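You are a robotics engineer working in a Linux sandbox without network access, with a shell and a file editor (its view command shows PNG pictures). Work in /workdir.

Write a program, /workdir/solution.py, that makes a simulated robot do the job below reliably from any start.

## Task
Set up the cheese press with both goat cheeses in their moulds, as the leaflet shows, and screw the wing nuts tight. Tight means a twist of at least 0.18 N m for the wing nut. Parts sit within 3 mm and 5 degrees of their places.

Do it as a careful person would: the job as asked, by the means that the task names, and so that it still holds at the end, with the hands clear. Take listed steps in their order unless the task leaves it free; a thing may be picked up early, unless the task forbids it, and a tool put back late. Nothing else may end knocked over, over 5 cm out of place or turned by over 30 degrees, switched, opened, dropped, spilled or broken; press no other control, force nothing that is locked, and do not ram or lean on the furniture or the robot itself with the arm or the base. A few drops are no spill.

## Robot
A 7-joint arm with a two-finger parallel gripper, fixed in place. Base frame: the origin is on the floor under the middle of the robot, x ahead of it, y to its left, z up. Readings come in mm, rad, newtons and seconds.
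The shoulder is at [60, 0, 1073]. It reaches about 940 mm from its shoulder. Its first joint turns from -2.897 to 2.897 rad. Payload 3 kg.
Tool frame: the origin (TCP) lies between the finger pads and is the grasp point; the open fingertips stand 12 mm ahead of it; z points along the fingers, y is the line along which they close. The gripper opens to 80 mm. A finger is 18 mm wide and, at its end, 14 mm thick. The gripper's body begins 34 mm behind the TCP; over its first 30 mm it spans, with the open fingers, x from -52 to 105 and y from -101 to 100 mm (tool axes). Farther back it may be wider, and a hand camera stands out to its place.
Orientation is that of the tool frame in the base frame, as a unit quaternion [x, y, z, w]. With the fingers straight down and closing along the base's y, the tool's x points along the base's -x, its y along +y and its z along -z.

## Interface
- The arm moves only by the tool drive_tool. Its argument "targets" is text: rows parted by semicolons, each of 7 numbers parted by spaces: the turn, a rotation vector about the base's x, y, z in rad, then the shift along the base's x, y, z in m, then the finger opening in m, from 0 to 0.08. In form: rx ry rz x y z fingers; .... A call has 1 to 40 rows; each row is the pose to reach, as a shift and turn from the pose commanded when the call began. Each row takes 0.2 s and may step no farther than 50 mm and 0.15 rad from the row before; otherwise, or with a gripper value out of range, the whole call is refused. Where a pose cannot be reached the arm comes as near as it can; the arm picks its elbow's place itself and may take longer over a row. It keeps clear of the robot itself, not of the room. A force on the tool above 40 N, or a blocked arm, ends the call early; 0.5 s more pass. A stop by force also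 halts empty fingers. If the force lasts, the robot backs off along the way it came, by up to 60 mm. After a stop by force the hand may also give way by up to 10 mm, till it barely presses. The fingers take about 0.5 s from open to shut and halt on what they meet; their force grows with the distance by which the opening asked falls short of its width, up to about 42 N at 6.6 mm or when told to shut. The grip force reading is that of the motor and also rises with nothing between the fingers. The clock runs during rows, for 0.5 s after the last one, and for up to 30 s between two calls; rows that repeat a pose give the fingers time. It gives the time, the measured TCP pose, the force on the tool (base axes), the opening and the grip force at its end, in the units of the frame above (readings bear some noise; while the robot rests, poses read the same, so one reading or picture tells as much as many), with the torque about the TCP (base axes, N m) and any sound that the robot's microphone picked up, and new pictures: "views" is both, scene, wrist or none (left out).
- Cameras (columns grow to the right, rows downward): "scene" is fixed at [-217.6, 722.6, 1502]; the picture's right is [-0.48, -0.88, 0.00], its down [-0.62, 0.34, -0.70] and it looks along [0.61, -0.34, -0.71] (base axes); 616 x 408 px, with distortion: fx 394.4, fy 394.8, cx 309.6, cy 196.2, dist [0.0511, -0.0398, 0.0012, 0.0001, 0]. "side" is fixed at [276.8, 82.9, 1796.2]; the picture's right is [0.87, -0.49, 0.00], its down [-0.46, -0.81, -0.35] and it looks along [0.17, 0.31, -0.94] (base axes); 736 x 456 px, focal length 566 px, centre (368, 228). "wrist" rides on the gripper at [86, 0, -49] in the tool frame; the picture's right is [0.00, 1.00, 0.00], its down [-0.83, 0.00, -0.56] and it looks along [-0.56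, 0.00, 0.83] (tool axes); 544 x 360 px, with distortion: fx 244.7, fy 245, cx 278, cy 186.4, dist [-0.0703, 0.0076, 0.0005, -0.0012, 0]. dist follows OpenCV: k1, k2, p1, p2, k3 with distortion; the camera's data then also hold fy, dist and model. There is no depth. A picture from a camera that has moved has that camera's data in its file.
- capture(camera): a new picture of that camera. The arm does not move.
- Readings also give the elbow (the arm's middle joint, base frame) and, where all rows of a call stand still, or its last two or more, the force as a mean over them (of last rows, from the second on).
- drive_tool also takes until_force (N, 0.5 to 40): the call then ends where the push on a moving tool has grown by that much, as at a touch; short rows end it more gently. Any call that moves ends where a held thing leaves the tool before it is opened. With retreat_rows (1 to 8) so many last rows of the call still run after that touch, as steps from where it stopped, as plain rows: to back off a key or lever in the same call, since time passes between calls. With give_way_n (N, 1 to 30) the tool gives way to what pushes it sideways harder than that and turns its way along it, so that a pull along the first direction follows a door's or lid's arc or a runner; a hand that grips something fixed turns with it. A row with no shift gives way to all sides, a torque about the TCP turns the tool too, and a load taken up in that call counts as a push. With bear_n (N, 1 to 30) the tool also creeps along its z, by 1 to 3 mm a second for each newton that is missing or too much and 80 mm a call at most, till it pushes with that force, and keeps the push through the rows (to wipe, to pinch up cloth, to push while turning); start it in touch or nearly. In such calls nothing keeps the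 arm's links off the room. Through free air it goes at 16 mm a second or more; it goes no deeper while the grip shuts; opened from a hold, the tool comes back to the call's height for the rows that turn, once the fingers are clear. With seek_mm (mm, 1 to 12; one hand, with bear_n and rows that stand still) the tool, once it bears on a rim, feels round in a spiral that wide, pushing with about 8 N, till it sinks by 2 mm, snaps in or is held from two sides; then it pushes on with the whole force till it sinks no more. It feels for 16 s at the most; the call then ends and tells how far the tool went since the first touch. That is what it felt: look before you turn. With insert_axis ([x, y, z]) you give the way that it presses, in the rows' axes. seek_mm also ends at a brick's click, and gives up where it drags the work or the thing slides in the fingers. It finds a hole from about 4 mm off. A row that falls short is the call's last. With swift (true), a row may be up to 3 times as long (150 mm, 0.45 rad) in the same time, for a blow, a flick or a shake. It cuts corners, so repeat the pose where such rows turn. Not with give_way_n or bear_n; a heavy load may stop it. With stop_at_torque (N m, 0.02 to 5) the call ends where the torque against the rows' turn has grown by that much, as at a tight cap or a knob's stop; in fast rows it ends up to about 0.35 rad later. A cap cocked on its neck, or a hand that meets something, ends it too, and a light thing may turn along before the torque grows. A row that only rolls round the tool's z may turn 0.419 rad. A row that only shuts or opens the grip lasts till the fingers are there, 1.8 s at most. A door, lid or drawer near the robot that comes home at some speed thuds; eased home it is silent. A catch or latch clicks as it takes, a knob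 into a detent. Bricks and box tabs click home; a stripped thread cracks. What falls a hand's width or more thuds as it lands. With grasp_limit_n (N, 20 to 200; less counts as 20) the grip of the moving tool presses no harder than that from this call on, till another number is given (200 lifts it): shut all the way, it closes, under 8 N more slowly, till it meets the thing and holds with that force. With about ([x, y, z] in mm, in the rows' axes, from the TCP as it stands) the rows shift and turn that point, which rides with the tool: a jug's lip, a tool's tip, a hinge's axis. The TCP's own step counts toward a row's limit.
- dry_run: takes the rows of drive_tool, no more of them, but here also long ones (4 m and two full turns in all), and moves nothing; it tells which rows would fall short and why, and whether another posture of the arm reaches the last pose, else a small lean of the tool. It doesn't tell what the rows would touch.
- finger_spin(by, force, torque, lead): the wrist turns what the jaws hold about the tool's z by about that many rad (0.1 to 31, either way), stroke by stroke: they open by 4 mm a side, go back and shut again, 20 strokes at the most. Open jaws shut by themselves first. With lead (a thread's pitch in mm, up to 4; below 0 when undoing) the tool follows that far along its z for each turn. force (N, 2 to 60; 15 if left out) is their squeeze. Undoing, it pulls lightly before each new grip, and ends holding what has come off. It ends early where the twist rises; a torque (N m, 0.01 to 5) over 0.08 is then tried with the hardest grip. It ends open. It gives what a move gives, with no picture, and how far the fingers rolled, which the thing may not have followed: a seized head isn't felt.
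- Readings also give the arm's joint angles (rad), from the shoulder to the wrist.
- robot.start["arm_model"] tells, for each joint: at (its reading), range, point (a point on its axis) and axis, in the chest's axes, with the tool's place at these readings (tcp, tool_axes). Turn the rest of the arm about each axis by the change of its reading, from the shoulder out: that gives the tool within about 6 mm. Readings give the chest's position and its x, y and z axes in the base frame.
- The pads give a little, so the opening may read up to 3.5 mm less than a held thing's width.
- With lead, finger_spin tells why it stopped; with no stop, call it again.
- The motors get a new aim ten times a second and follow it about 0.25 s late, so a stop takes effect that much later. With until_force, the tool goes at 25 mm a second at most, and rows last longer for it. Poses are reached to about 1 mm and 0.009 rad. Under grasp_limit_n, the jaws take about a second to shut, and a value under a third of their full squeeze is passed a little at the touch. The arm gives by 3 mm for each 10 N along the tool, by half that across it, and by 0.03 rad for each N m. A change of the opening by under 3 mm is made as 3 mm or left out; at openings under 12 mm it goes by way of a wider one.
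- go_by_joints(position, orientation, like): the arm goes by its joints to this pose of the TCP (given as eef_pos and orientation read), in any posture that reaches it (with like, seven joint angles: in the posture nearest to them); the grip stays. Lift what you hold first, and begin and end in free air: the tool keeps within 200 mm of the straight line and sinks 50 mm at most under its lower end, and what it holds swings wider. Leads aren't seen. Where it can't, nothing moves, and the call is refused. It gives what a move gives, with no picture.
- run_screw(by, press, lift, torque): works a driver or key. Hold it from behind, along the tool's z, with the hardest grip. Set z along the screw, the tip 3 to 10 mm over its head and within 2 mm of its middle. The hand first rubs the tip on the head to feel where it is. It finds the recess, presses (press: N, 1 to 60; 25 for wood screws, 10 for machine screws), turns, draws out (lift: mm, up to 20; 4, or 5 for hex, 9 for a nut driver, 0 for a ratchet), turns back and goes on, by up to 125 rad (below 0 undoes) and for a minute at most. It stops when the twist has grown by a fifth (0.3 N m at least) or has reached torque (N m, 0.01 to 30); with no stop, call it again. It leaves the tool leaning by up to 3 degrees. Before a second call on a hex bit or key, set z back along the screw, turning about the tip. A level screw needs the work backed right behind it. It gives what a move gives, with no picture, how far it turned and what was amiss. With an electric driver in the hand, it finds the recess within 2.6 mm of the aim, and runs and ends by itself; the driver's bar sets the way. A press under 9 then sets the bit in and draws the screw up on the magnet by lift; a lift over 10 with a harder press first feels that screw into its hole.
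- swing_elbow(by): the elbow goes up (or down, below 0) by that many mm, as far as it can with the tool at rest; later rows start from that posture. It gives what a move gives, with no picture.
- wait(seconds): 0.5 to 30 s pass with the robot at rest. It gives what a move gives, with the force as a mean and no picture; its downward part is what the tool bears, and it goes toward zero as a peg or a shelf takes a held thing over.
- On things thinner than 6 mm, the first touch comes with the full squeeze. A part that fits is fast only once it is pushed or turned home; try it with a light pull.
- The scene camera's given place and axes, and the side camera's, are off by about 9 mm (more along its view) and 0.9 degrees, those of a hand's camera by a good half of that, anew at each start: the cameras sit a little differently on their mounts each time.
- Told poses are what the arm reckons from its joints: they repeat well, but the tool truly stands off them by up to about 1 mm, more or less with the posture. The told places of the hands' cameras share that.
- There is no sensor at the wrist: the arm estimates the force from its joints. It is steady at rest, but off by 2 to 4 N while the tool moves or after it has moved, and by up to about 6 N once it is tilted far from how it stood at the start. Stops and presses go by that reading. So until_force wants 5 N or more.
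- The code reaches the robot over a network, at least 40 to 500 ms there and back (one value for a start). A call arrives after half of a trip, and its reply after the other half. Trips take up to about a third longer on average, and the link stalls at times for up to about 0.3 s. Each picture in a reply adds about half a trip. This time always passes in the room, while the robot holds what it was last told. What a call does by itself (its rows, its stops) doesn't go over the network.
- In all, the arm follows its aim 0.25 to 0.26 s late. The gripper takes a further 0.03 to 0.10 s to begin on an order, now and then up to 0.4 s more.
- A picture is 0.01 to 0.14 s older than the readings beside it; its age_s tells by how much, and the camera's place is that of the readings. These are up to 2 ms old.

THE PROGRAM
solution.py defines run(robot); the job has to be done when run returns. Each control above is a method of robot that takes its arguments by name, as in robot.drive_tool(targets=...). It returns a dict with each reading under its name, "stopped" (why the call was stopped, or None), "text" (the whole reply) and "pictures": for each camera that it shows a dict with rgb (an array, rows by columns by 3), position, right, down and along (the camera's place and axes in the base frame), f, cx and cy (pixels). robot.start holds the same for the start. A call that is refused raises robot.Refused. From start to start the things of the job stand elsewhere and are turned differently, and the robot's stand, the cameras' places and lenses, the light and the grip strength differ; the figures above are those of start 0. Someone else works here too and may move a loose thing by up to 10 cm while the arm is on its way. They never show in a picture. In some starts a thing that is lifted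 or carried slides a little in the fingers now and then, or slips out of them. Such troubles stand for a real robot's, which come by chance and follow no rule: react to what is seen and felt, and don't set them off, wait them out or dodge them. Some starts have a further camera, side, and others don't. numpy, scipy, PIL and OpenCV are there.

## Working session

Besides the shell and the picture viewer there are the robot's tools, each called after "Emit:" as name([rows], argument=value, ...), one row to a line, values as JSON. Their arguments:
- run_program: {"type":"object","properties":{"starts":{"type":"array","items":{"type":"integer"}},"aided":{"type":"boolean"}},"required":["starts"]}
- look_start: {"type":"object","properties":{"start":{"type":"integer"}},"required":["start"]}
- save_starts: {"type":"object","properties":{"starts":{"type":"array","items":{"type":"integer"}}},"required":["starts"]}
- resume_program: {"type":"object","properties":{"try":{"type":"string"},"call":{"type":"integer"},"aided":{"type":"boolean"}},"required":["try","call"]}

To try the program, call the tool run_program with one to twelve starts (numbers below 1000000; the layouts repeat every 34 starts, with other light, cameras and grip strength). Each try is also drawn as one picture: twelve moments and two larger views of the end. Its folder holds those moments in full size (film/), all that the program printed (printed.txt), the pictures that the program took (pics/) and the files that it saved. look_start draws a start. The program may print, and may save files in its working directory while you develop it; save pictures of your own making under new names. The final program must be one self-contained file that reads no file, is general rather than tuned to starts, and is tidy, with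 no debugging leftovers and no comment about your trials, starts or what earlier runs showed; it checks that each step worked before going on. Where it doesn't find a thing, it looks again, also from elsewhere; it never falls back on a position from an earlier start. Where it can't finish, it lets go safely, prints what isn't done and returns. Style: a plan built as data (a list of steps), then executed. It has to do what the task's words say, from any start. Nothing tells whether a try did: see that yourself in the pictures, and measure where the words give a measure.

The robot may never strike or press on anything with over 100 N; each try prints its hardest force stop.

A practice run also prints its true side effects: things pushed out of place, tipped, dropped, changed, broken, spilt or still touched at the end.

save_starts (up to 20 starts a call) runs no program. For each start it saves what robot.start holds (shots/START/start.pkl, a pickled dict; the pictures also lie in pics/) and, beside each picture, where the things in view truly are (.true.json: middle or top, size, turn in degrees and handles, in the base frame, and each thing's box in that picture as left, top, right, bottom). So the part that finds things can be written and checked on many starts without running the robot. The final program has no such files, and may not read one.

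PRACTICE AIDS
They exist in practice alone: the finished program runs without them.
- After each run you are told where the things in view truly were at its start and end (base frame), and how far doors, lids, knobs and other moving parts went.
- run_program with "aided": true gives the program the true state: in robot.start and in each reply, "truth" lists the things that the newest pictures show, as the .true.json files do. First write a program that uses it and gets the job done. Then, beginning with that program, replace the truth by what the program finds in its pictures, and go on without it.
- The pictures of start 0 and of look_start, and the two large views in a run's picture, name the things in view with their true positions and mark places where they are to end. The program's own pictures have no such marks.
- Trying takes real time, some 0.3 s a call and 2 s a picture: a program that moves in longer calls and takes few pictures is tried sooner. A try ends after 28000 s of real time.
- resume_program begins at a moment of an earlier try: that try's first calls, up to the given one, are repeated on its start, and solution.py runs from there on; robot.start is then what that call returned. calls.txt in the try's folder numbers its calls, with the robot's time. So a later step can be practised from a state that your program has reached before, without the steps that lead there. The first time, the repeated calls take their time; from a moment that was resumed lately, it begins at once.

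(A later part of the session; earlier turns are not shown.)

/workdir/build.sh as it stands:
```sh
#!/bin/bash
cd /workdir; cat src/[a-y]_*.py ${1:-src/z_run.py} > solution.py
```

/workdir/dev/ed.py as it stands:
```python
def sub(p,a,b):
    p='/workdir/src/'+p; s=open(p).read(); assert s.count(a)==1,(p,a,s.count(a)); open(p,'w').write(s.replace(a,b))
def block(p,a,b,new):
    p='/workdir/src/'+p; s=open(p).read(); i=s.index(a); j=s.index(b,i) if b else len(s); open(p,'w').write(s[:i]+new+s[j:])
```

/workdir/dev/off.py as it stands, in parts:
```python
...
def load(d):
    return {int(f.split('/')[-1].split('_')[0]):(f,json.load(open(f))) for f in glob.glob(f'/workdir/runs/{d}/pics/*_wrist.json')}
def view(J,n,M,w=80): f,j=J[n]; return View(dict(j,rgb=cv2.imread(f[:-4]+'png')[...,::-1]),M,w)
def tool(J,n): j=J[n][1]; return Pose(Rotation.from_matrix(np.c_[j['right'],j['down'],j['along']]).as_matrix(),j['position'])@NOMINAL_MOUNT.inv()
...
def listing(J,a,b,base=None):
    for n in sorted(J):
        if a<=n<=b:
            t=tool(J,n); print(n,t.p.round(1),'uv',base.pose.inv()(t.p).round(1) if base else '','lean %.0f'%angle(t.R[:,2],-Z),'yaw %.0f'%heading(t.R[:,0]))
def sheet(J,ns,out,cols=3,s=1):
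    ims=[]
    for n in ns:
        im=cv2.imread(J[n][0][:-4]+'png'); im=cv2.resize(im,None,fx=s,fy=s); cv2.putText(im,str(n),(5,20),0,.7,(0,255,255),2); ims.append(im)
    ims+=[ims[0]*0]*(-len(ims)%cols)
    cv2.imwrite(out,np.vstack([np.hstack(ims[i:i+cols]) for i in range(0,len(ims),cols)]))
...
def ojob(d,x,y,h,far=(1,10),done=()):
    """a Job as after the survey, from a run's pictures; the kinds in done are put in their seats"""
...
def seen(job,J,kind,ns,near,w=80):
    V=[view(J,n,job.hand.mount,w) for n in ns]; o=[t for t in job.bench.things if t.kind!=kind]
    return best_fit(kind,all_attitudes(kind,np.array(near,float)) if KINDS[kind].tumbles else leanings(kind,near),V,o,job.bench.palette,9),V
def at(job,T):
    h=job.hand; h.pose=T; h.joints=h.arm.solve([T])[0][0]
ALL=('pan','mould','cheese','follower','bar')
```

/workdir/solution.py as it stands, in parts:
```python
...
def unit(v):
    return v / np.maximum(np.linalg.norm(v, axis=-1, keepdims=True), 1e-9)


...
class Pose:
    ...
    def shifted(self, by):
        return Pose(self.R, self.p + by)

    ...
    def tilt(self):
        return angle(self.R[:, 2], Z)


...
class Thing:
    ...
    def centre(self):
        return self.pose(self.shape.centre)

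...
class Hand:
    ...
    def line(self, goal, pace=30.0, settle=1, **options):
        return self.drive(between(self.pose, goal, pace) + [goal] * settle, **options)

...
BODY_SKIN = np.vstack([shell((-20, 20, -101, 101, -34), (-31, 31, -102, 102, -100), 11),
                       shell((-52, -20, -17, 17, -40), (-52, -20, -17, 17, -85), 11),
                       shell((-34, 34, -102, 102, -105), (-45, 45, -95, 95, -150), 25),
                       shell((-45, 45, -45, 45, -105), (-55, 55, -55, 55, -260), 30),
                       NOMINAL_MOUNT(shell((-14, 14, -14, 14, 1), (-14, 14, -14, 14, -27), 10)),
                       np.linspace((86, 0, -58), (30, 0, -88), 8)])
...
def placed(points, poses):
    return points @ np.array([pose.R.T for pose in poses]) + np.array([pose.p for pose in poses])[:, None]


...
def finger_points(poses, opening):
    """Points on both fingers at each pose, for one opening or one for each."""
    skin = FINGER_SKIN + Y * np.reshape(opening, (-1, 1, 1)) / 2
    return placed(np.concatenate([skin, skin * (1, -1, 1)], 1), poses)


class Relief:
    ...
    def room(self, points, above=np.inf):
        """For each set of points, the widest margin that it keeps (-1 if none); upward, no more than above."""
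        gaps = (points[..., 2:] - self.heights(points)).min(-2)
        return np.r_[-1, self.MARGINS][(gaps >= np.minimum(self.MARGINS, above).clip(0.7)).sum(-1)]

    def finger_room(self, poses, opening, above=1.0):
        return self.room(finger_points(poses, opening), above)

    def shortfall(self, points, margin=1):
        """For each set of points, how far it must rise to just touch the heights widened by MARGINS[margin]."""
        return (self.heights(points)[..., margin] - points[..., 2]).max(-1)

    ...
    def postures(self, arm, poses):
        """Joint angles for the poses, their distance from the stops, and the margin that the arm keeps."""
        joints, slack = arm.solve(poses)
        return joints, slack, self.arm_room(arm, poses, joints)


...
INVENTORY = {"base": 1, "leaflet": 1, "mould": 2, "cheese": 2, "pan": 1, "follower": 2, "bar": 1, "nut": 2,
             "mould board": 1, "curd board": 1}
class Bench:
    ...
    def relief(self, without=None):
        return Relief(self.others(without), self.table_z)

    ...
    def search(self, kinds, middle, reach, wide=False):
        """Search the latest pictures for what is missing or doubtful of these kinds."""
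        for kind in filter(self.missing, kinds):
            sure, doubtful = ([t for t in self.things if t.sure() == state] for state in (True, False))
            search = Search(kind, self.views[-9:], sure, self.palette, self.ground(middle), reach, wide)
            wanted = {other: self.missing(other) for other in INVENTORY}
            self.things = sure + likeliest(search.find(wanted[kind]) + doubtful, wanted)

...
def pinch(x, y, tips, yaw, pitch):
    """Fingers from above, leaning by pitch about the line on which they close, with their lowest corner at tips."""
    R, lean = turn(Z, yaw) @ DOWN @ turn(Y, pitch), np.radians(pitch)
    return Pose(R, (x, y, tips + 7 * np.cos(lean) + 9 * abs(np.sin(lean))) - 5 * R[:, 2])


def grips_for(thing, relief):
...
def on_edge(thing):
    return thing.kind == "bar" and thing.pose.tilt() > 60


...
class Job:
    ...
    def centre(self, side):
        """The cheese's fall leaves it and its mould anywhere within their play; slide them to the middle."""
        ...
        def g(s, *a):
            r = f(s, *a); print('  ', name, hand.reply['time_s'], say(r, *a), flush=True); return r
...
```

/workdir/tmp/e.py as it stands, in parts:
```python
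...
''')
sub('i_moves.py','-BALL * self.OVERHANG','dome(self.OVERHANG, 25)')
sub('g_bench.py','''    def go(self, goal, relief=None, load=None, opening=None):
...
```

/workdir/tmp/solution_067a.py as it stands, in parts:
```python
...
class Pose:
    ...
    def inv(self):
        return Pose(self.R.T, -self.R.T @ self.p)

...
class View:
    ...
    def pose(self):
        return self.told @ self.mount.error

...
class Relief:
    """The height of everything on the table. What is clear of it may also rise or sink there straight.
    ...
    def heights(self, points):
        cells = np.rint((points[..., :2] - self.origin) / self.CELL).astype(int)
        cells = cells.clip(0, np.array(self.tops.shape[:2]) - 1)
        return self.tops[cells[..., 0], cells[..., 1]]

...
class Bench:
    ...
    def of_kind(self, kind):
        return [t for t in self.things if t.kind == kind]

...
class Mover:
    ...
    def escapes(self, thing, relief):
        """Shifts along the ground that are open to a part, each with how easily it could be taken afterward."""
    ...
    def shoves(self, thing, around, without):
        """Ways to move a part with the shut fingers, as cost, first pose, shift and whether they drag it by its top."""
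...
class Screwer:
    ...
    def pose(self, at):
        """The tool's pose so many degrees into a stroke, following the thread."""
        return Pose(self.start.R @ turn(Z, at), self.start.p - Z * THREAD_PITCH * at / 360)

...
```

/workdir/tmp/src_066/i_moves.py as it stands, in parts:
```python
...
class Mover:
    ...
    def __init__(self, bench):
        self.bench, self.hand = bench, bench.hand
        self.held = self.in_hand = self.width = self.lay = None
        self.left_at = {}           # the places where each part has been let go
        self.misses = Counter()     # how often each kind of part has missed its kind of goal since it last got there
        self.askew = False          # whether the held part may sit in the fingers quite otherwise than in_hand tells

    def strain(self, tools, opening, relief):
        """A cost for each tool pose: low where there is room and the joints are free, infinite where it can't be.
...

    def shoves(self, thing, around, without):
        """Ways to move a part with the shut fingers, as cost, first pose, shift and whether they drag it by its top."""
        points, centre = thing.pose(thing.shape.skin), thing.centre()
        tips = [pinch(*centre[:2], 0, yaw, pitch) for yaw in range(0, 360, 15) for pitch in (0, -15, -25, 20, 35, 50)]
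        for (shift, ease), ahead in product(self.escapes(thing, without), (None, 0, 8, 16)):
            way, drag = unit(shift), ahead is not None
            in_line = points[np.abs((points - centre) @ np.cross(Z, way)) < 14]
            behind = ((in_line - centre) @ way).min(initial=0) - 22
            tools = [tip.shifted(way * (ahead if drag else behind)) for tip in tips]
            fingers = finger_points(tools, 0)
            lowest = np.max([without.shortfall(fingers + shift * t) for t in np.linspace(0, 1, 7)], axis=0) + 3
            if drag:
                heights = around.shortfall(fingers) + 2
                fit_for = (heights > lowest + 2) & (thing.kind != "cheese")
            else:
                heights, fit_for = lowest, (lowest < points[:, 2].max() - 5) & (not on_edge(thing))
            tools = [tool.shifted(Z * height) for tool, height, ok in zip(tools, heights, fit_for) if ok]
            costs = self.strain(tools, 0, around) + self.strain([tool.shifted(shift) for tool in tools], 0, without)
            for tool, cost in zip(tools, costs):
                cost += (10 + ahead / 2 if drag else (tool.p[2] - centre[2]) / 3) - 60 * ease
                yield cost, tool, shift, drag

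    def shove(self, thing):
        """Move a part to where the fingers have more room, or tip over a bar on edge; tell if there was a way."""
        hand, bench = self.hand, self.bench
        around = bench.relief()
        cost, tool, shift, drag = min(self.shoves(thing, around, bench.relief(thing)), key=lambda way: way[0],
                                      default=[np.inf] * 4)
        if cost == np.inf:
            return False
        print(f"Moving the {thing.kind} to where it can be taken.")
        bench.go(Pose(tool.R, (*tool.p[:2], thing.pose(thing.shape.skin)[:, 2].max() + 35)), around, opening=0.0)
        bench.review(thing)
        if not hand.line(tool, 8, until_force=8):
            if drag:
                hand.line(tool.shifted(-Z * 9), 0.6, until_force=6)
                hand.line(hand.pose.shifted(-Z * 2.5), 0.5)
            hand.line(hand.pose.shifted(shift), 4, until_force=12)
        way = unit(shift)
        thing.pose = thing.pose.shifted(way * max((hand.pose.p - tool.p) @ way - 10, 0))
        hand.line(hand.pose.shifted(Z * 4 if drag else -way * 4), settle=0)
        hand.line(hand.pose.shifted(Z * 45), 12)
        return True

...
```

Emit:
resume_program(try="066_start233", call=307)

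```text
start 233: the program ran to its end; ended at 2033 s after 193 calls; force stops 0; side effects: none; picture: runs/068_start233/film.png
truly, at the start (base frame, mm): cheese press base middle [533.0, -83.0, 802.0], turned -88.0 degrees; whey pan middle [460.0, 162.0, 756.0], turned -128.0 degrees; cheese mould middle [602.0, 224.0, 775.0], turned -163.0 degrees; fresh goat cheese middle [589.0, -444.0, 762.0], turned -90.0 degrees; wooden follower middle [603.0, -254.0, 768.0], turned -106.0 degrees; cheese mould middle [677.0, 62.0, 773.0], turned -155.0 degrees; fresh goat cheese middle [453.0, -441.0, 761.0], turned 101.0 degrees; wooden follower middle [586.0, -340.0, 768.0], turned -145.0 degrees; pressure bar middle [587.0, 355.0, 747.0], turned -179.0 degrees; wing nut middle [704.0, -334.0, 749.0], turned -53.0 degrees; wing nut middle [705.0, -431.0, 749.0], turned -5.0 degrees; curd board middle [581.0, -335.0, 744.0], turned -90.0 degrees; cheese press leaflet middle [857.0, -93.0, 873.0], turned -89.0 degrees
truly, at the end (base frame, mm): cheese press base middle [533.0, -83.0, 802.0], turned -88.0 degrees; whey pan middle [534.0, -84.0, 764.0], turned -88.0 degrees; cheese mould middle [533.0, -42.0, 786.0], turned 131.0 degrees; fresh goat cheese middle [534.0, -125.0, 780.0], turned 110.0 degrees; wooden follower middle [534.0, -42.0, 817.0], turned -114.0 degrees; cheese mould middle [534.0, -125.0, 786.0], turned 35.0 degrees; fresh goat cheese middle [535.0, -42.0, 780.0], turned 178.0 degrees; wooden follower middle [535.0, -126.0, 817.0], turned 39.0 degrees; pressure bar middle [534.0, -83.0, 844.0], turned 92.0 degrees; wing nut middle [536.0, -185.0, 870.0], turned -13.0 degrees; wing nut middle [530.0, 19.0, 871.0], turned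 2.0 degrees; curd board middle [580.0, -335.0, 744.0], turned -90.0 degrees; cheese press leaflet middle [861.0, -93.0, 873.0], turned -90.0 degrees
   inspect 1259.2 (np.False_, 'nut [-102.   -0.  131.] tilt 0 q 0.00')
Looking for the nut again.
   inspect 1300.6 (np.True_, 'nut [-76.  68.  17.] tilt 54 q 0.83')
Looking for the nut again.
   inspect 1343.8 (np.False_, 'nut [-54. 132.  63.] tilt 97 q 0.00')
   inspect 1371.5 (np.True_, 'nut [-93. 221.  10.] tilt 142 q 0.82')
   inspect 1392.5 (np.True_, 'nut [-76.  68.  17.] tilt 54 q 0.84')
   take 1409.7 (19, 17.7, True)
   inspect 1433.8 (np.True_, 'nut [-249.   79.   20.] tilt 1 q 0.84')
   take 1467.3 (19, 17.9, False)
placed nut -1
   inspect 1494.3 (np.True_, 'nut [-94. 220.  11.] tilt 143 q 0.86')
Moving the nut to where it can be taken.
   inspect 1531.9 (np.True_, 'nut [-91. 217.   9.] tilt 109 q 0.75')
Moving the nut to where it can be taken.
   inspect 1580.7 (np.True_, 'nut [-88. 217.   8.] tilt 90 q 0.77')
Moving the nut to where it can be taken.
   inspect 1631.2 (np.True_, 'nut [-87. 217.   9.] tilt 92 q 0.87')
Moving the nut to where it can be taken.
   inspect 1676.7 (np.False_, 'nut [-88. 167.   9.] tilt 91 q 0.00')
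Looking for the nut again.
   inspect 1707.9 (np.True_, 'nut [-86. 216.   9.] tilt 90 q 0.75')
Moving the nut to where it can be taken.
   inspect 1741.4 (np.True_, 'nut [-85. 217.   8.] tilt 90 q 0.81')
Moving the nut to where it can be taken.
setback the nut does not stay in its place
   inspect 1788.7 (np.False_, 'nut [-87. 166.   8.] tilt 91 q 0.00')
Looking for the nut again.
   inspect 1823.5 (np.True_, 'nut [-85. 217.   9.] tilt 90 q 0.76')
Moving the nut to where it can be taken.
   inspect 1859.2 (np.False_, 'nut [-86. 167.   9.] tilt 91 q 0.00')
Looking for the nut again.
   inspect 1895.1 (np.True_, 'nut [-84. 217.   8.] tilt 90 q 0.76')
   take 1914.4 (38, 21.4, True)
setback the hand was stopped on its way (stopped in row 18: the held thing left the tool; the commanded pose is now the measured one)
Looking for the nut again.
   inspect 1948.7 (np.True_, 'nut [-169.  202.    9.] tilt 90 q 0.81')
   inspect 1957.8 (np.True_, 'nut [-169.  203.    9.] tilt 90 q 0.77')
   take 1972.8 (38, 35.9, True)
   inspect 1997.8 (np.True_, 'nut [-240.   90.   17.] tilt 90 q 0.81')
   take 2014.1 (45, 42.6, False)
placed nut 1
```

```bash
cd /workdir; export OMP_NUM_THREADS=1 OPENBLAS_NUM_THREADS=1; cat > tmp/a6.py <<'E'
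import sys,time,resource; sys.path.insert(0,'/workdir/dev')
from off import *
job,J=ojob('066_start233',533,-83,-88,done=ALL)
B=job.bench; b=B.base
J=load('068_start233')
ns=[n for n in sorted(J) if b.pose.inv()(tool(J,n).p)[1]>150 and tool(J,n).p[2]<812]
for n in ns: listing(J,n,n,b); print('    z',(b.pose.R.T@tool(J,n).R[:,2]).round(2),'y',(b.pose.R.T@tool(J,n).R[:,1]).round(2))
sheet(J,ns[:6],'tmp/v1.png',3,.9)
L=B.of_kind('leaflet')[0]; print(b.pose.inv()(L.pose([(-110,0,0),(0,0,0)])).round(1))
E
python3 tmp/a6.py; grep -n "" runs/068_start233/calls.txt | sed -n '368,400p' | cut -c1-140
```

```text
420 [749.2  15.7 801.1] uv [-93.8 220.1  61.2] lean 15 yaw 165
    z [ 0.07  0.25 -0.97] y [-0.96  0.29  0.  ]
423 [749.4  15.8 801.2] uv [-93.8 220.3  61.3] lean 15 yaw 165
    z [ 0.07  0.25 -0.97] y [-0.96  0.29  0.  ]
432 [745.3  13.  795.6] uv [-91.1 216.2  55.7] lean 15 yaw -180
    z [ 0.01  0.26 -0.96] y [-1.    0.03 -0.01]
442 [745.3   9.7 792.3] uv [-87.8 216.   52.4] lean 15 yaw 165
    z [ 0.07  0.25 -0.97] y [-0.96  0.28  0.  ]
451 [745.8   8.1 793.1] uv [-86.2 216.5  53.2] lean 15 yaw 165
    z [ 0.08  0.25 -0.97] y [-0.96  0.28 -0.  ]
468 [745.8   7.3 792.5] uv [-85.4 216.5  52.6] lean 15 yaw 165
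    z [ 0.07  0.25 -0.97] y [-0.96  0.29  0.  ]
477 [746.    7.5 793. ] uv [-85.6 216.7  53.1] lean 15 yaw 165
    z [ 0.07  0.25 -0.97] y [-0.96  0.29 -0.  ]
496 [745.2   7.9 793.1] uv [-86.  216.   53.2] lean 15 yaw 165
    z [ 0.08  0.25 -0.97] y [-0.96  0.29 -0.  ]
511 [746.8  11.  785.3] uv [-89.1 217.6  45.4] lean 15 yaw 177
    z [ 0.02  0.26 -0.97] y [-1.    0.08  0.  ]
533 [724.2  86.  786.6] uv [-164.7  197.1   46.7] lean 15 yaw 170
    z [ 0.05  0.25 -0.97] y [-0.98  0.2   0.  ]
[[-92.2 229.9   0.1]
 [ 17.8 228.9   0.2]]
368:368 1512.0 s drive_tool
369:369 1515.6 s drive_tool
370:370 1517.4 s drive_tool
371:371 1521.4 s drive_tool
372:372 1522.2 s drive_tool
373:373 1523.8 s drive_tool
374:374 1525.8 s drive_tool
375:375 1531.9 s drive_tool
376:376 1559.8 s drive_tool
377:377 1561.7 s drive_tool
378:378 1564.7 s drive_tool
379:379 1566.5 s drive_tool
380:380 1570.4 s drive_tool
381:381 1571.2 s drive_tool
382:382 1572.8 s drive_tool
383:383 1575.3 s drive_tool
384:384 1580.7 s drive_tool
385:385 1608.2 s drive_tool
386:386 1609.9 s drive_tool
387:387 1612.9 s drive_tool
388:388 1614.7 s drive_tool
389:389 1618.4 s drive_tool
390:390 1619.2 s drive_tool
391:391 1620.8 s drive_tool
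392:392 1623.1 s drive_tool
393:393 1631.2 s drive_tool
394:394 1655.4 s drive_tool
395:395 1657.2 s drive_tool
396:396 1659.7 s drive_tool
397:397 1661.5 s drive_tool
398:398 1665.3 s drive_tool
399:399 1666.2 s drive_tool
400:400 1667.7 s drive_tool
```

View /workdir/tmp/v1.png

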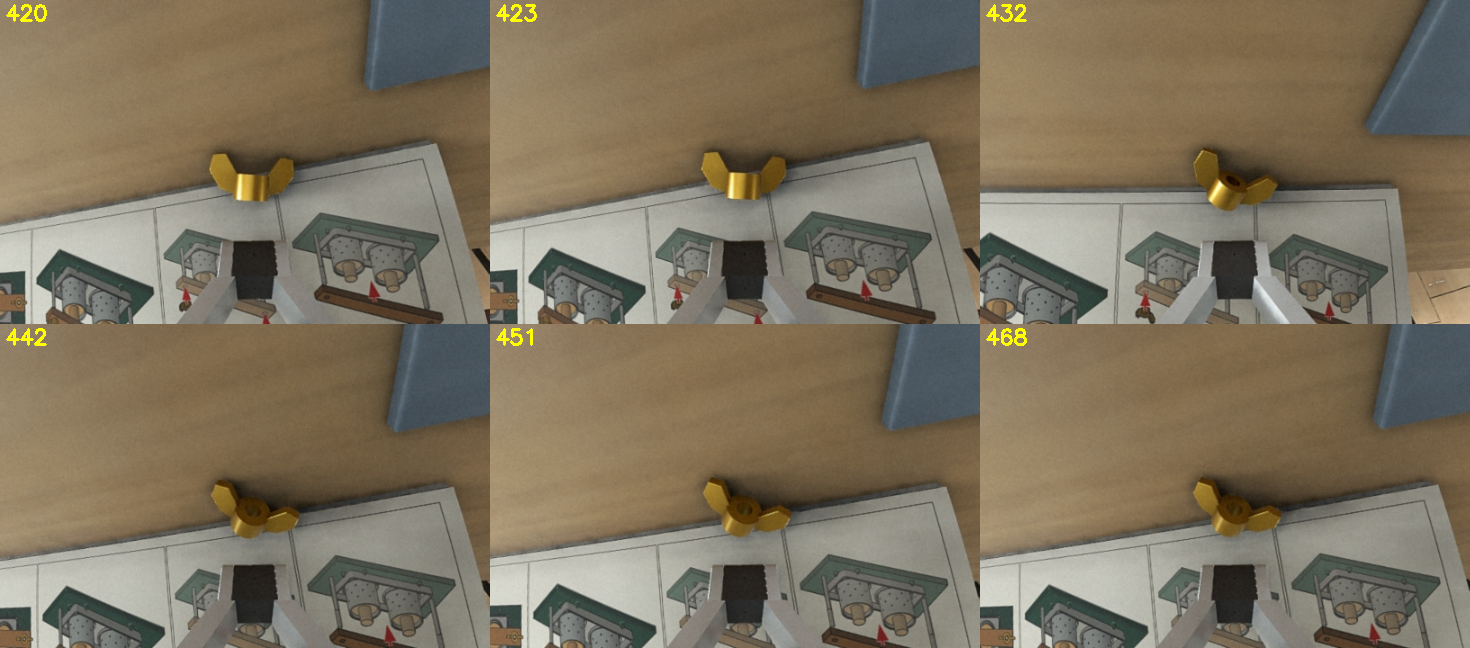

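```bash
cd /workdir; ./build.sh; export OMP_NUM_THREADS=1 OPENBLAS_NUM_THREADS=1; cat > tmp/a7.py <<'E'
import sys,time,resource; sys.path.insert(0,'/workdir/dev')
from off import *
job,J=ojob('066_start233',533,-83,-88,done=ALL)
B=job.bench; b=B.base
B.things=[t for t in B.things if t.kind!='nut']
J2=load('068_start233')
n1,V=seen(job,J,'nut',[238,240],b.pose((-91,221,10)))
ns=[n for n in sorted(J2) if 440<n<451][-2:]; print(ns)
n2,V=seen(job,J2,'nut',[n for n in sorted(J2) if 442<n<451][-2:],b.pose((-87,217,9)))
at(job,tool(J,353))
for t in (n1,n2):
    B.things.append(t); print(b.pose.inv()(t.centre()).round(1),t.pose.tilt(),t.quality)
    around,without=B.relief(),B.relief(t)
    G=grips_for(t,without); T=[t.pose@g.pose for g in G]
    fr=around.finger_room(T,[g.opening for g in G]); j,sl,room=around.postures(job.hand.arm,T)
    roll=np.minimum(j-job.hand.arm.low,job.hand.arm.high-j)[:,6]
    body=around.room(placed(BODY_SKIN,T))
    print(len(G),'fingers ok',(fr>=1.5).sum(),'body ok',(body>=4.5).sum(),'arm ok',(room>=4.5).sum(),'slack',(sl>.03).sum(),'roll',(roll>.3).sum())
    ok=(fr>=1.5)&(sl>.03)&(roll>.3)
    print(' best room among ok',Counter(room[ok]),'body',Counter(body[ok]))
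    ok2=(room>=4.5)&(sl>.03)&(roll>.3); print(' fingers among arm ok',Counter(fr[ok2]))
    for i in np.flatnonzero(ok2|(ok&(room>=0)))[:14]: print('   w %.0f gap %.0f cost %.1f'%(G[i].width,(G[i].opening-G[i].width)/2,G[i].cost),fr[i],room[i],b.pose.inv()(T[i].p).round(0),(b.pose.R.T@T[i].R[:,2]).round(2),(b.pose.R.T@T[i].R[:,1]).round(2))
    B.things.remove(t)
E
python3 tmp/a7.py
```

```text
[449, 450]
[-93.3 221.   10.2] 142.1550287762979 0.8478022321323204Traceback (most recent call last):
  File "/workdir/tmp/a7.py", line 15, in <module>
    fr=around.finger_room(T,[g.opening for g in G]); j,sl,room=around.postures(job.hand.arm,T)
  File "all", line 912, in finger_room
  File "all", line 871, in finger_points
  File "all", line 856, in placed
ValueError: matmul: Input operand 1 has a mismatch in its core dimension 0, with gufunc signature (n?,k),(k,m?)->(n?,m?) (size 0 is different from 3)
```

```bash
cd /workdir; export OMP_NUM_THREADS=1 OPENBLAS_NUM_THREADS=1; cat > tmp/a8.py <<'E'
import sys,time,resource; sys.path.insert(0,'/workdir/dev')
from off import *
import matplotlib
E
python3 tmp/a8.py 2>&1 | tail -1
cat > tmp/a7.py <<'E'
import sys,time,resource; sys.path.insert(0,'/workdir/dev')
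from off import *
job,J=ojob('066_start233',533,-83,-88,done=ALL)
B=job.bench; b=B.base
B.things=[t for t in B.things if t.kind!='nut']
J2=load('068_start233')
n1,V=seen(job,J,'nut',[238,240],b.pose((-91,221,10)))
n2,V=seen(job,J2,'nut',[449,450],b.pose((-87,217,9)))
at(job,tool(J,353))
for t in (n1,n2):
    B.things.append(t); print(b.pose.inv()(t.centre()).round(1),t.pose.tilt(),t.quality)
    print(' tips',b.pose.inv()(t.pose([(-22,0,23),(-23,0,15),(22,0,23),(23,0,15),(0,0,0),(0,0,13)])).round(0).tolist())
    around,without=B.relief(),B.relief(t)
    print(' ground',[(v,(without.heights(b.pose((-90,v,0)))[:3]-740).round(0).tolist()) for v in range(220,240,3)])
    free=Relief([],740); G0=grips_for(t,free); print(' free grips',len(G0),Counter((round(g.width/5)*5) for g in G0))
    G=grips_for(t,without)
    if G:
        T=[t.pose@g.pose for g in G]
        fr=around.finger_room(T,[g.opening for g in G]); j,sl,room=around.postures(job.hand.arm,T)
        roll=np.minimum(j-job.hand.arm.low,job.hand.arm.high-j)[:,6]
        body=around.room(placed(BODY_SKIN,T))
        print(len(G),'fingers ok',(fr>=1.5).sum(),'body ok',(body>=4.5).sum(),'arm ok',(room>=4.5).sum(),'slack',(sl>.03).sum(),'roll',(roll>.3).sum())
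        for i in np.argsort(-room)[:10]: print('   w %.0f gap %.0f cost %.1f'%(G[i].width,(G[i].opening-G[i].width)/2,G[i].cost),fr[i],room[i],body[i],b.pose.inv()(T[i].p).round(0),(b.pose.R.T@T[i].R[:,2]).round(2),(b.pose.R.T@T[i].R[:,1]).round(2))
    B.things.remove(t)
E
python3 tmp/a7.py
```

```text
ModuleNotFoundError: No module named 'matplotlib'
[-93.3 221.   10.2] 142.1550287762979 0.8478022321323204
 tips [[-116.0, 224.0, 1.0], [-115.0, 229.0, 7.0], [-76.0, 206.0, 2.0], [-73.0, 210.0, 8.0], [-90.0, 228.0, 20.0], [-93.0, 220.0, 9.0]]
 ground [(220, [0.0, 0.0, 0.0]), (223, [0.0, 0.0, 0.0]), (226, [0.0, 0.0, 0.0]), (229, [0.0, 4.0, 6.0]), (232, [6.0, 9.0, 12.0]), (235, [12.0, 15.0, 17.0]), (238, [17.0, 20.0, 23.0])]
 free grips 3336 Counter({25: 2856, 45: 342, 35: 120, 30: 18})
[-86.2 217.6   8.7] 91.54446808326945 0.8740427600706611
 tips [[-75.0, 197.0, 2.0], [-69.0, 203.0, 2.0], [-110.0, 220.0, 15.0], [-106.0, 227.0, 15.0], [-80.0, 228.0, 9.0], [-87.0, 217.0, 9.0]]
 ground [(220, [0.0, 0.0, 0.0]), (223, [0.0, 0.0, 0.0]), (226, [0.0, 0.0, 0.0]), (229, [0.0, 4.0, 6.0]), (232, [6.0, 9.0, 12.0]), (235, [12.0, 15.0, 17.0]), (238, [17.0, 20.0, 23.0])]
 free grips 1698 Counter({15: 576, 25: 336, 40: 306, 20: 132, 10: 108, 30: 102, 45: 96, 35: 42})
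82 fingers ok 82 body ok 0 arm ok 0 slack 77 roll 66
   w 15 gap 6 cost 8.3 4.5 3.0 3.0 [-74. 203.  14.] [-0.02  0.09 -1.  ] [-0.98 -0.21 -0.  ]
   w 15 gap 3 cost 8.8 1.5 3.0 3.0 [-74. 203.  14.] [-0.02  0.09 -1.  ] [-0.98 -0.21 -0.  ]
   w 15 gap 10 cost 8.1 6.0 3.0 3.0 [-74. 203.  14.] [-0.02  0.09 -1.  ] [-0.98 -0.21 -0.  ]
   w 44 gap 6 cost 6.3 1.5 -1.0 -1.0 [-91. 207.  13.] [ 0.  0. -1.] [ 0.95 -0.31  0.  ]
   w 42 gap 10 cost 5.6 1.5 -1.0 -1.0 [-89. 218.  16.] [ 0.  0. -1.] [ 1.   -0.05  0.  ]
   w 44 gap 6 cost 6.0 1.5 -1.0 -1.0 [-91. 207.  14.] [-0.03 -0.08 -1.  ] [ 0.95 -0.31  0.  ]
   w 44 gap 3 cost 6.8 1.5 -1.0 -1.0 [-91. 207.  13.] [ 0.  0. -1.] [ 0.95 -0.31  0.  ]
   w 44 gap 3 cost 6.5 1.5 -1.0 -1.0 [-91. 207.  14.] [-0.03 -0.08 -1.  ] [ 0.95 -0.31  0.  ]
   w 42 gap 10 cost 3.9 4.5 -1.0 -1.0 [-89. 214.  14.] [-0.   -0.09 -1.  ] [ 1.   -0.05  0.  ]
   w 42 gap 10 cost 4.2 3.0 -1.0 -1.0 [-89. 213.  14.] [ 0.01  0.09 -1.  ] [ 1.   -0.05  0.  ]
```

```bash
cd /workdir; export OMP_NUM_THREADS=1 OPENBLAS_NUM_THREADS=1; sed -i '/^for t in (n1,n2):/,$d' tmp/a7.py; cat >> tmp/a7.py <<'E'
for t in (n1,n2):
    B.things.append(t)
    W=sorted(job.mover.shoves(t,B.relief(),B.relief(t)),key=lambda w:w[0])
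    for drag in (True,False):
        for c,T,s,d in [w for w in W if w[3]==drag][:3]: print(d,round(c,1),b.pose.inv()(T.p).round(0),(b.pose.R.T@T.R[:,2]).round(2),(b.pose.R.T@s).round(0))
    print([((b.pose.R.T@s).round(0)[:2].tolist(),round(e,2)) for s,e in job.mover.escapes(t,B.relief(t))])
    B.things.remove(t)
E
python3 tmp/a7.py
```

```text
True -6.7 [-93. 220.  40.] [ 0.01  0.26 -0.97] [-17. -58.  -0.]
True -6.3 [-93. 220.  40.] [-0.06  0.25 -0.97] [-17. -58.  -0.]
True -6.3 [-93. 220.  40.] [ 0.01  0.26 -0.97] [ 29. -53.  -0.]
False 10.3 [-138.  220.   26.] [-0.1   0.41 -0.91] [60. -2.  0.]
False 10.9 [-139.  221.   21.] [ 0.01  0.26 -0.97] [60. -2.  0.]
False 12.0 [-138.  219.   23.] [-0.13  0.56 -0.82] [60. -2.  0.]
[([-60.0, 2.0], np.float64(0.0)), ([-58.0, -14.0], np.float64(0.2)), ([-53.0, -29.0], np.float64(0.2)), ([-36.0, -34.0], np.float64(0.18)), ([-31.0, -51.0], np.float64(0.15)), ([-17.0, -58.0], np.float64(0.36)), ([-2.0, -60.0], np.float64(0.35)), ([14.0, -58.0], np.float64(0.35)), ([29.0, -53.0], np.float64(0.36)), ([41.0, -44.0], np.float64(0.28)), ([51.0, -31.0], np.float64(0.25)), ([58.0, -17.0], np.float64(0.2)), ([60.0, -2.0], np.float64(0.09))]
True -8.2 [-86. 216.  33.] [ 0.01  0.26 -0.97] [ -2. -60.  -0.]
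True -7.3 [-87. 216.  33.] [ 0.07  0.25 -0.97] [ -2. -60.  -0.]
True -7.2 [-86. 216.  33.] [ 0.01  0.26 -0.97] [ 14. -58.  -0.]
False 6.6 [-46. 215.  17.] [ 0.01  0.26 -0.97] [-60.   2.  -0.]
False 6.6 [-132.  218.   17.] [ 0.01  0.26 -0.97] [60. -2.  0.]
False 7.9 [-46. 214.  18.] [-0.13  0.56 -0.82] [-60.   2.  -0.]
[([-60.0, 2.0], np.float64(0.09)), ([-58.0, -14.0], np.float64(0.18)), ([-53.0, -29.0], np.float64(0.15)), ([-44.0, -41.0], np.float64(0.09)), ([-31.0, -51.0], np.float64(0.37)), ([-17.0, -58.0], np.float64(0.33)), ([-2.0, -60.0], np.float64(0.39)), ([14.0, -58.0], np.float64(0.38)), ([29.0, -53.0], np.float64(0.36)), ([41.0, -44.0], np.float64(0.31)), ([51.0, -31.0], np.float64(0.25)), ([58.0, -17.0], np.float64(0.22)), ([60.0, -2.0], np.float64(0.09))]
```

```bash
cd /workdir; export OMP_NUM_THREADS=1 OPENBLAS_NUM_THREADS=1; python3 - <<'E'
import sys; sys.path.insert(0,'/workdir/dev')
from ed import *
block('i_moves.py','    def shoves(self, thing, around, without):','    def shove(self, thing):','''    def shoves(self, thing, around, without):
        """Ways to move a part with the shut fingers, as cost, first pose, shift and whether they drag it by its top.

        Leaning fingers drag best when their lowest edge rests on the part."""
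        points, centre = thing.pose(thing.shape.skin), thing.centre()
        tips = [pinch(*centre[:2], 0, yaw, pitch) for yaw in range(0, 360, 15) for pitch in (0, -15, -25, 20, 35, 50)]
        for (shift, ease), ahead in product(self.escapes(thing, without), (None, -8, 0, 8, 16)):
            way, drag = unit(shift), ahead is not None
            in_line = points[np.abs((points - centre) @ np.cross(Z, way)) < 14]
            behind = ((in_line - centre) @ way).min(initial=0) - 22
            tools = [tip.shifted(way * (ahead if drag else behind)) for tip in tips]
            fingers = finger_points(tools, 0)
            lowest = np.max([without.shortfall(fingers + shift * t) for t in np.linspace(0, 1, 7)], axis=0) + 3
            if drag:
                heights = around.shortfall(fingers) + 2
                under_edge = np.where(fingers[..., 2] < 0.5, around.heights(fingers)[..., 0], 0).max(1)
                fit_for = (heights > lowest + 2) & (thing.kind != "cheese")
                dislikes = 8 + abs(ahead) / 2 + (heights - under_edge).clip(2, 10)
            else:
                heights, fit_for = lowest, (lowest < points[:, 2].max() - 5) & (not on_edge(thing))
                dislikes = (heights + [tool.p[2] for tool in tools] - centre[2]) / 3
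            tools = [tool.shifted(Z * height) for tool, height, ok in zip(tools, heights, fit_for) if ok]
            costs = self.strain(tools, 0, around) + self.strain([tool.shifted(shift) for tool in tools], 0, without)
            for tool, cost in zip(tools, costs + dislikes[fit_for] - 60 * ease):
                yield cost + 8 * sum(np.linalg.norm(tool.p - p) < 5 for p in self.shoved_from), tool, shift, drag

''')
sub('i_moves.py','''        print(f"Moving the {thing.kind} to where it can be taken.")
''','''        print(f"Moving the {thing.kind} to where it can be taken.")
        self.shoved_from.append(tool.p)
''')
sub('i_moves.py','''        self.misses = Counter() ''','''        self.shoved_from = []       # the places from which a part has been shoved
        self.misses = Counter() ''')
sub('i_moves.py','''hand.line(hand.pose.shifted(shift), 4, until_force=12)''','''hand.line(hand.pose.shifted(shift), 4, until_force=15 if drag else 12)''')
E
./build.sh; awk 'length>120' solution.py; time python3 tmp/a7.py | grep -v "^\["; cat tmp/m5.py | head -50; cat mkrest.sh; head -3 tmp/lay.txt
```

```text
True -3.6 [-93. 218.  41.] [-0.13  0.56 -0.82] [ 29. -53.  -0.]
True -3.6 [-92. 218.  42.] [-0.27  0.51 -0.82] [ 29. -53.  -0.]
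True -3.3 [-92. 218.  42.] [-0.27  0.51 -0.82] [-17. -58.  -0.]
False 10.3 [-138.  220.   26.] [-0.1   0.41 -0.91] [60. -2.  0.]
False 10.9 [-139.  221.   21.] [ 0.01  0.26 -0.97] [60. -2.  0.]
False 12.0 [-138.  219.   23.] [-0.13  0.56 -0.82] [60. -2.  0.]
True -4.1 [-86. 215.  35.] [-0.13  0.56 -0.82] [ -2. -60.  -0.]
True -3.9 [-86. 215.  35.] [-0.13  0.56 -0.82] [ 14. -58.  -0.]
True -3.7 [-85. 215.  35.] [-0.27  0.51 -0.82] [-31. -51.  -0.]
False 6.6 [-46. 215.  17.] [ 0.01  0.26 -0.97] [-60.   2.  -0.]
False 6.6 [-132.  218.   17.] [ 0.01  0.26 -0.97] [60. -2.  0.]
False 7.9 [-46. 214.  18.] [-0.13  0.56 -0.82] [-60.   2.  -0.]
# coverage of dropped bars / pans / moulds anywhere on their way
import sys; sys.path.insert(0,'/workdir/tmp')
from m2 import *
np.set_printoptions(precision=0,suppress=True,linewidth=200)
import glob,re
def settle(t,R,xy,rel,free=True):
    best=None
    for pitch in (range(-36,37,2) if free else [0]):
        for roll in ((-10,-5,0,5,10) if free else [0]):
            R2=turn(Z,S.heading(R[:,0]))@turn(Y,pitch)@turn(X,roll)@turn(Z,-S.heading(R[:,0]))@R
            p=Pose(R2,np.r_[xy,740]-R2@t.shape.centre); p.p[2]+=rel.shortfall(p(t.shape.points),0); h=p(t.shape.centre)[2]
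            if best is None or h<best[0]-0.05: best=h,p
    return best[1]
def solve(job,t,side):
    b,m=job.bench,job.mover; out=[]; rel=b.relief(t)
    def shove():
        c,tool,sh,drag=min(m.shoves(t,b.relief(),rel),key=lambda w:w[0],default=[np.inf]*4)
        if c==np.inf: return False
        if S.on_edge(t): out.append('tip'); t.pose=settle(t,turn(Z,S.heading(t.pose.R[:,0])),(t.centre()+S.unit(sh)*22)[:2],rel)
        else: out.append('drag' if drag else 'push'); t.pose=t.pose.shifted(sh*0.85); t.pose.p[2]+=rel.shortfall(t.pose(t.shape.points),0)
        return True
    for _ in range(7):
        if S.on_edge(t) and shove(): continue
        g,grip=m.choose(t,S.chain([job.goal(t.kind,side)],job.stages(t)))
        if g and g.guides: return out+['final']
        if g:
            seats=g.seats(); t.pose=seats[m.landings(seats,grip.pose.inv(),grip.width,rel,g.drop)[0][1]]; out.append('rest')
        elif not shove(): return out+['STUCK']
    return out+['LOOP']
if __name__=='__main__':
  if sys.argv[1]=='186':
    job=state('048_start186',147); t=job.bench.of_kind('bar')[0]; t0=time.time(); print(solve(job,t,0),time.time()-t0); sys.exit()
  rng=np.random.default_rng(int(sys.argv[1])); kind=sys.argv[2]
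  for trial in range(int(sys.argv[3])):
    d=rng.choice(sorted(glob.glob('/workdir/runs/04[25]_start*'))).split('/')[-1]
    what={'bar':'lay the bar','pan':'set the pan','mould':'stand the right mould','nut':'set a wing nut on the left','follower':'put a follower on the right','cheese':'put a cheese into the right'}[kind]
    n=int(re.search('STEP '+what+r'.* call (\d+)',open(f'/workdir/runs/{d}/log.txt').read())[1])
    job=state(d,n); b=job.bench
    t=[x for x in b.of_kind(kind) if x not in job.parts.values()][0]; rel=b.relief(t); start=t.pose
    for _ in range(200):
        f=rng.uniform(0,1)**1.5; xy=(t.centre()*(1-f)+b.base.pose.p*f)[:2]+rng.normal(0,22,2)
        yaw=S.heading(start.R[:,0])+rng.normal(0,30) if kind in('bar','pan') else rng.uniform(0,360)
        R=turn(Z,yaw)@{'bar':[np.eye(3),turn(X,90)],'pan':[np.eye(3)]*2,'mould':[np.eye(3),turn(X,90)],'cheese':[np.eye(3),turn(X,90)],'follower':[np.eye(3),turn(X,112)],'nut':[turn(X,90)@turn(Z,17.8),turn(X,123)]}[kind][rng.choice(2)]
        p=settle(t,R,xy,rel,kind in('bar','pan'))
        if p(t.shape.points)[:,2].min()<757 and p(t.shape.centre)[2]<790: break
    t.pose=p; t0=time.time(); uv=b.base.pose.inv()(t.centre())
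    print(d[4:],kind,uv,'yaw%.0f tilt%.0f'%(S.heading(b.base.pose.R.T@p.R[:,0]),p.tilt()),*solve(job,t,1 if kind not in('bar','pan') else 0),'%.0fs'%(time.time()-t0),flush=True)
#!/bin/bash
cd /workdir; cat src/z_run.py dev/trace.py dev/rest.py > tmp/main.py; ./build.sh tmp/main.py; (cd tmp; python3 -c "import sys; sys.path.insert(0,'..'); import solution"); date -u
034_start68
034_start69
034_start70
real	0m29.717s
user	0m29.260s
sys	0m0.385s
```

```bash
cd /workdir; python3 - <<'E'
import json
done=[('pan',0)]+[(k,s) for k in ('mould','cheese') for s in (-1,1)]+[('follower',-1)]
json.dump([226,done,[('follower',1)],[('follower',(190,60))]],open('/workdir/tmp/probe.json','w'))
E
cp solution.py tmp/solution_067b.py; ./build.sh tmp/probe.py
```

```text
(no output)
```

Emit:
resume_program(try="066_start226", call=154)

```text
start 226: the program ran to its end; ended at 741 s after 71 calls; force stops 0; side effects: none; picture: runs/069_start226/film.png
truly, at the start (base frame, mm): cheese press base middle [550.0, 7.0, 802.0], turned -94.0 degrees; whey pan middle [503.0, 266.0, 757.0], turned 96.0 degrees; cheese mould middle [612.0, 445.0, 774.0], turned -5.0 degrees; fresh goat cheese middle [579.0, -297.0, 765.0], turned -1.0 degrees; wooden follower middle [589.0, -190.0, 768.0], turned -90.0 degrees; cheese mould middle [612.0, 197.0, 775.0], turned -28.0 degrees; fresh goat cheese middle [506.0, -280.0, 765.0], turned -90.0 degrees; wooden follower middle [657.0, -341.0, 765.0], turned -137.0 degrees; pressure bar middle [686.0, 305.0, 763.0], turned -90.0 degrees; wing nut middle [692.0, -191.0, 757.0], turned 105.0 degrees; wing nut middle [707.0, -270.0, 749.0], turned 8.0 degrees; curd board middle [581.0, -235.0, 744.0], turned -90.0 degrees
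truly, at the end (base frame, mm): cheese press base middle [550.0, 7.0, 802.0], turned -94.0 degrees; whey pan middle [549.0, 6.0, 764.0], turned 86.0 degrees; cheese mould middle [546.0, -35.0, 786.0], turned 103.0 degrees; fresh goat cheese middle [547.0, -36.0, 780.0], turned 15.0 degrees; wooden follower middle [552.0, 48.0, 817.0], turned -107.0 degrees; cheese mould middle [552.0, 49.0, 786.0], turned -89.0 degrees; fresh goat cheese middle [553.0, 49.0, 780.0], turned 92.0 degrees; wooden follower middle [547.0, -35.0, 817.0], turned -105.0 degrees; pressure bar middle [686.0, 305.0, 763.0], turned -90.0 degrees; wing nut middle [693.0, -194.0, 757.0], turned 106.0 degrees; wing nut middle [707.0, -270.0, 749.0], turned 8.0 degrees; curd board middle [581.0, -235.0, 744.0], turned -90.0 degrees; cheese press leaflet middle [857.0, 37.0, 873.0], turned -90.0 degrees; mould board middle [591.0, 305.0, 748.0], turned -90.0 degrees
Looking for the follower again.
   inspect 527.9 (np.True_, 'follower [ 4. 80. 17.] tilt 114 q 0.69')
   inspect 536.0 (np.True_, 'follower [ 4. 80. 17.] tilt 114 q 0.67')
Moving the follower to where it can be taken.
   inspect 574.6 (np.False_, 'follower [ 26. 125.  17.] tilt 114 q 0.00')
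Looking for the follower again.
   inspect 611.4 (np.True_, 'follower [ 4. 87. 17.] tilt 115 q 0.65')
Moving the follower to where it can be taken.
   inspect 651.8 (np.True_, 'follower [ 50. 105.  17.] tilt 114 q 0.81')
   take 674.0 (22, 20.7, False)
   inspect 696.7 (np.True_, 'follower [240.  90.  25.] tilt 114 q 0.94')
   take 717.0 (22, 20.7, False)
placed follower 1
```

```bash
cd /workdir; python3 - <<'E'
import json
done=[('pan',0)]+[(k,s) for k in ('mould','cheese','follower') for s in (-1,1)]+[('bar',0),('nut',-1)]
json.dump([233,done,[('nut',1)],[('nut',(-88,200))]],open('/workdir/tmp/probe.json','w'))
E
```

```text
(no output)
```

Emit:
resume_program(try="068_start233", call=383)

```text
start 233: the program ran to its end; ended at 1705 s after 35 calls; force stops 0; side effects: none; picture: runs/070_start233/film.png
truly, at the start (base frame, mm): cheese press base middle [533.0, -83.0, 802.0], turned -88.0 degrees; whey pan middle [460.0, 162.0, 756.0], turned -128.0 degrees; cheese mould middle [602.0, 224.0, 775.0], turned -163.0 degrees; fresh goat cheese middle [589.0, -444.0, 762.0], turned -90.0 degrees; wooden follower middle [603.0, -254.0, 768.0], turned -106.0 degrees; cheese mould middle [677.0, 62.0, 773.0], turned -155.0 degrees; fresh goat cheese middle [453.0, -441.0, 761.0], turned 101.0 degrees; wooden follower middle [586.0, -340.0, 768.0], turned -145.0 degrees; pressure bar middle [587.0, 355.0, 747.0], turned -179.0 degrees; wing nut middle [704.0, -334.0, 749.0], turned -53.0 degrees; wing nut middle [705.0, -431.0, 749.0], turned -5.0 degrees; curd board middle [581.0, -335.0, 744.0], turned -90.0 degrees; cheese press leaflet middle [857.0, -93.0, 873.0], turned -89.0 degrees
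truly, at the end (base frame, mm): cheese press base middle [533.0, -83.0, 802.0], turned -88.0 degrees; whey pan middle [534.0, -84.0, 764.0], turned -88.0 degrees; cheese mould middle [533.0, -42.0, 786.0], turned 131.0 degrees; wooden follower middle [534.0, -42.0, 817.0], turned -114.0 degrees; cheese mould middle [534.0, -125.0, 786.0], turned 35.0 degrees; wooden follower middle [535.0, -126.0, 817.0], turned 39.0 degrees; pressure bar middle [534.0, -83.0, 844.0], turned 92.0 degrees; wing nut middle [536.0, -185.0, 870.0], turned 166.0 degrees; wing nut middle [530.0, 19.0, 871.0], turned 2.0 degrees; curd board middle [580.0, -335.0, 744.0], turned -90.0 degrees; cheese press leaflet middle [861.0, -94.0, 873.0], turned -90.0 degrees
Looking for the nut again.
   inspect 1598.0 (np.True_, 'nut [-87. 217.   8.] tilt 90 q 0.81')
   inspect 1608.5 (np.True_, 'nut [-87. 217.   9.] tilt 90 q 0.78')
   take 1629.6 (42, 13.1, True)
   inspect 1655.9 (np.True_, 'nut [-234.   82.   17.] tilt 91 q 0.75')
   take 1685.0 (45, 42.8, False)
placed nut 1
```

```bash
cd /workdir; export OMP_NUM_THREADS=1 OPENBLAS_NUM_THREADS=1; ./build.sh; cp solution.py tmp/solution_071.py; rm -rf tmp/src_071; cp -r src tmp/src_071; python3 -m pyflakes solution.py 2>&1 | head; grep -n "overlook\|refind" solution.py; cat > tmp/a9.py <<'E'
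# survey search with the new quality on stored far pictures, against the cached earlier result
import sys,time,os; sys.path.insert(0,'/workdir/dev')
from off import *
for d,x,y,h in (('066_start233',533,-83,-88),('066_start226',550,7,-94)):
    job,J=ojob(d,x,y,h); old=[(t.kind,t.centre(),t.quality) for t in job.bench.things]
    B=job.bench; V=[view(J,n,job.hand.mount) for n in sorted(J) if 0<n<25]
    B.things=[B.base]; B.views=[v for v in V if v.tool().p[2]>1040][-9:]; B.search(INVENTORY,B.base.pose(Y*40),B.TABLE)
    print(d,[(k,round(q,2),[round(t.quality,2) for t in B.of_kind(k) if np.linalg.norm(t.centre()-c)<8]) for k,c,q in old])
E
python3 tmp/a9.py | sed 's/np.float64//g'
```

```text
python3.13: No module named pyflakes
066_start233 [('base', 0.8, [0.8]), ('leaflet', (0.89), [(0.89)]), ('mould', (0.85), [(0.85)]), ('mould', (0.85), [(0.85)]), ('cheese', (0.9), [(0.9)]), ('cheese', (0.85), [(0.85)]), ('pan', (0.7), [(0.7)]), ('follower', (0.84), [(0.84)]), ('follower', (0.83), [(0.83)]), ('bar', (0.82), [(0.82)]), ('nut', (0.73), [(0.73)]), ('nut', (0.67), [(0.67)]), ('mould board', (0.8), [(0.8)]), ('curd board', (0.84), [(0.84)])]
066_start226 [('base', 0.8, [0.8]), ('leaflet', (0.86), [(0.86)]), ('mould', (0.88), [(0.88)]), ('mould', (0.83), [(0.83)]), ('cheese', (0.9), [(0.9)]), ('cheese', (0.89), [(0.89)]), ('pan', (0.69), [(0.69)]), ('follower', (0.81), [(0.81)]), ('follower', (0.79), [(0.79)]), ('bar', (0.88), [(0.88)]), ('nut', (0.74), [(0.74)]), ('nut', (0.68), [(0.68)]), ('mould board', (0.75), [(0.75)]), ('curd board', (0.86), [(0.86)])]
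```

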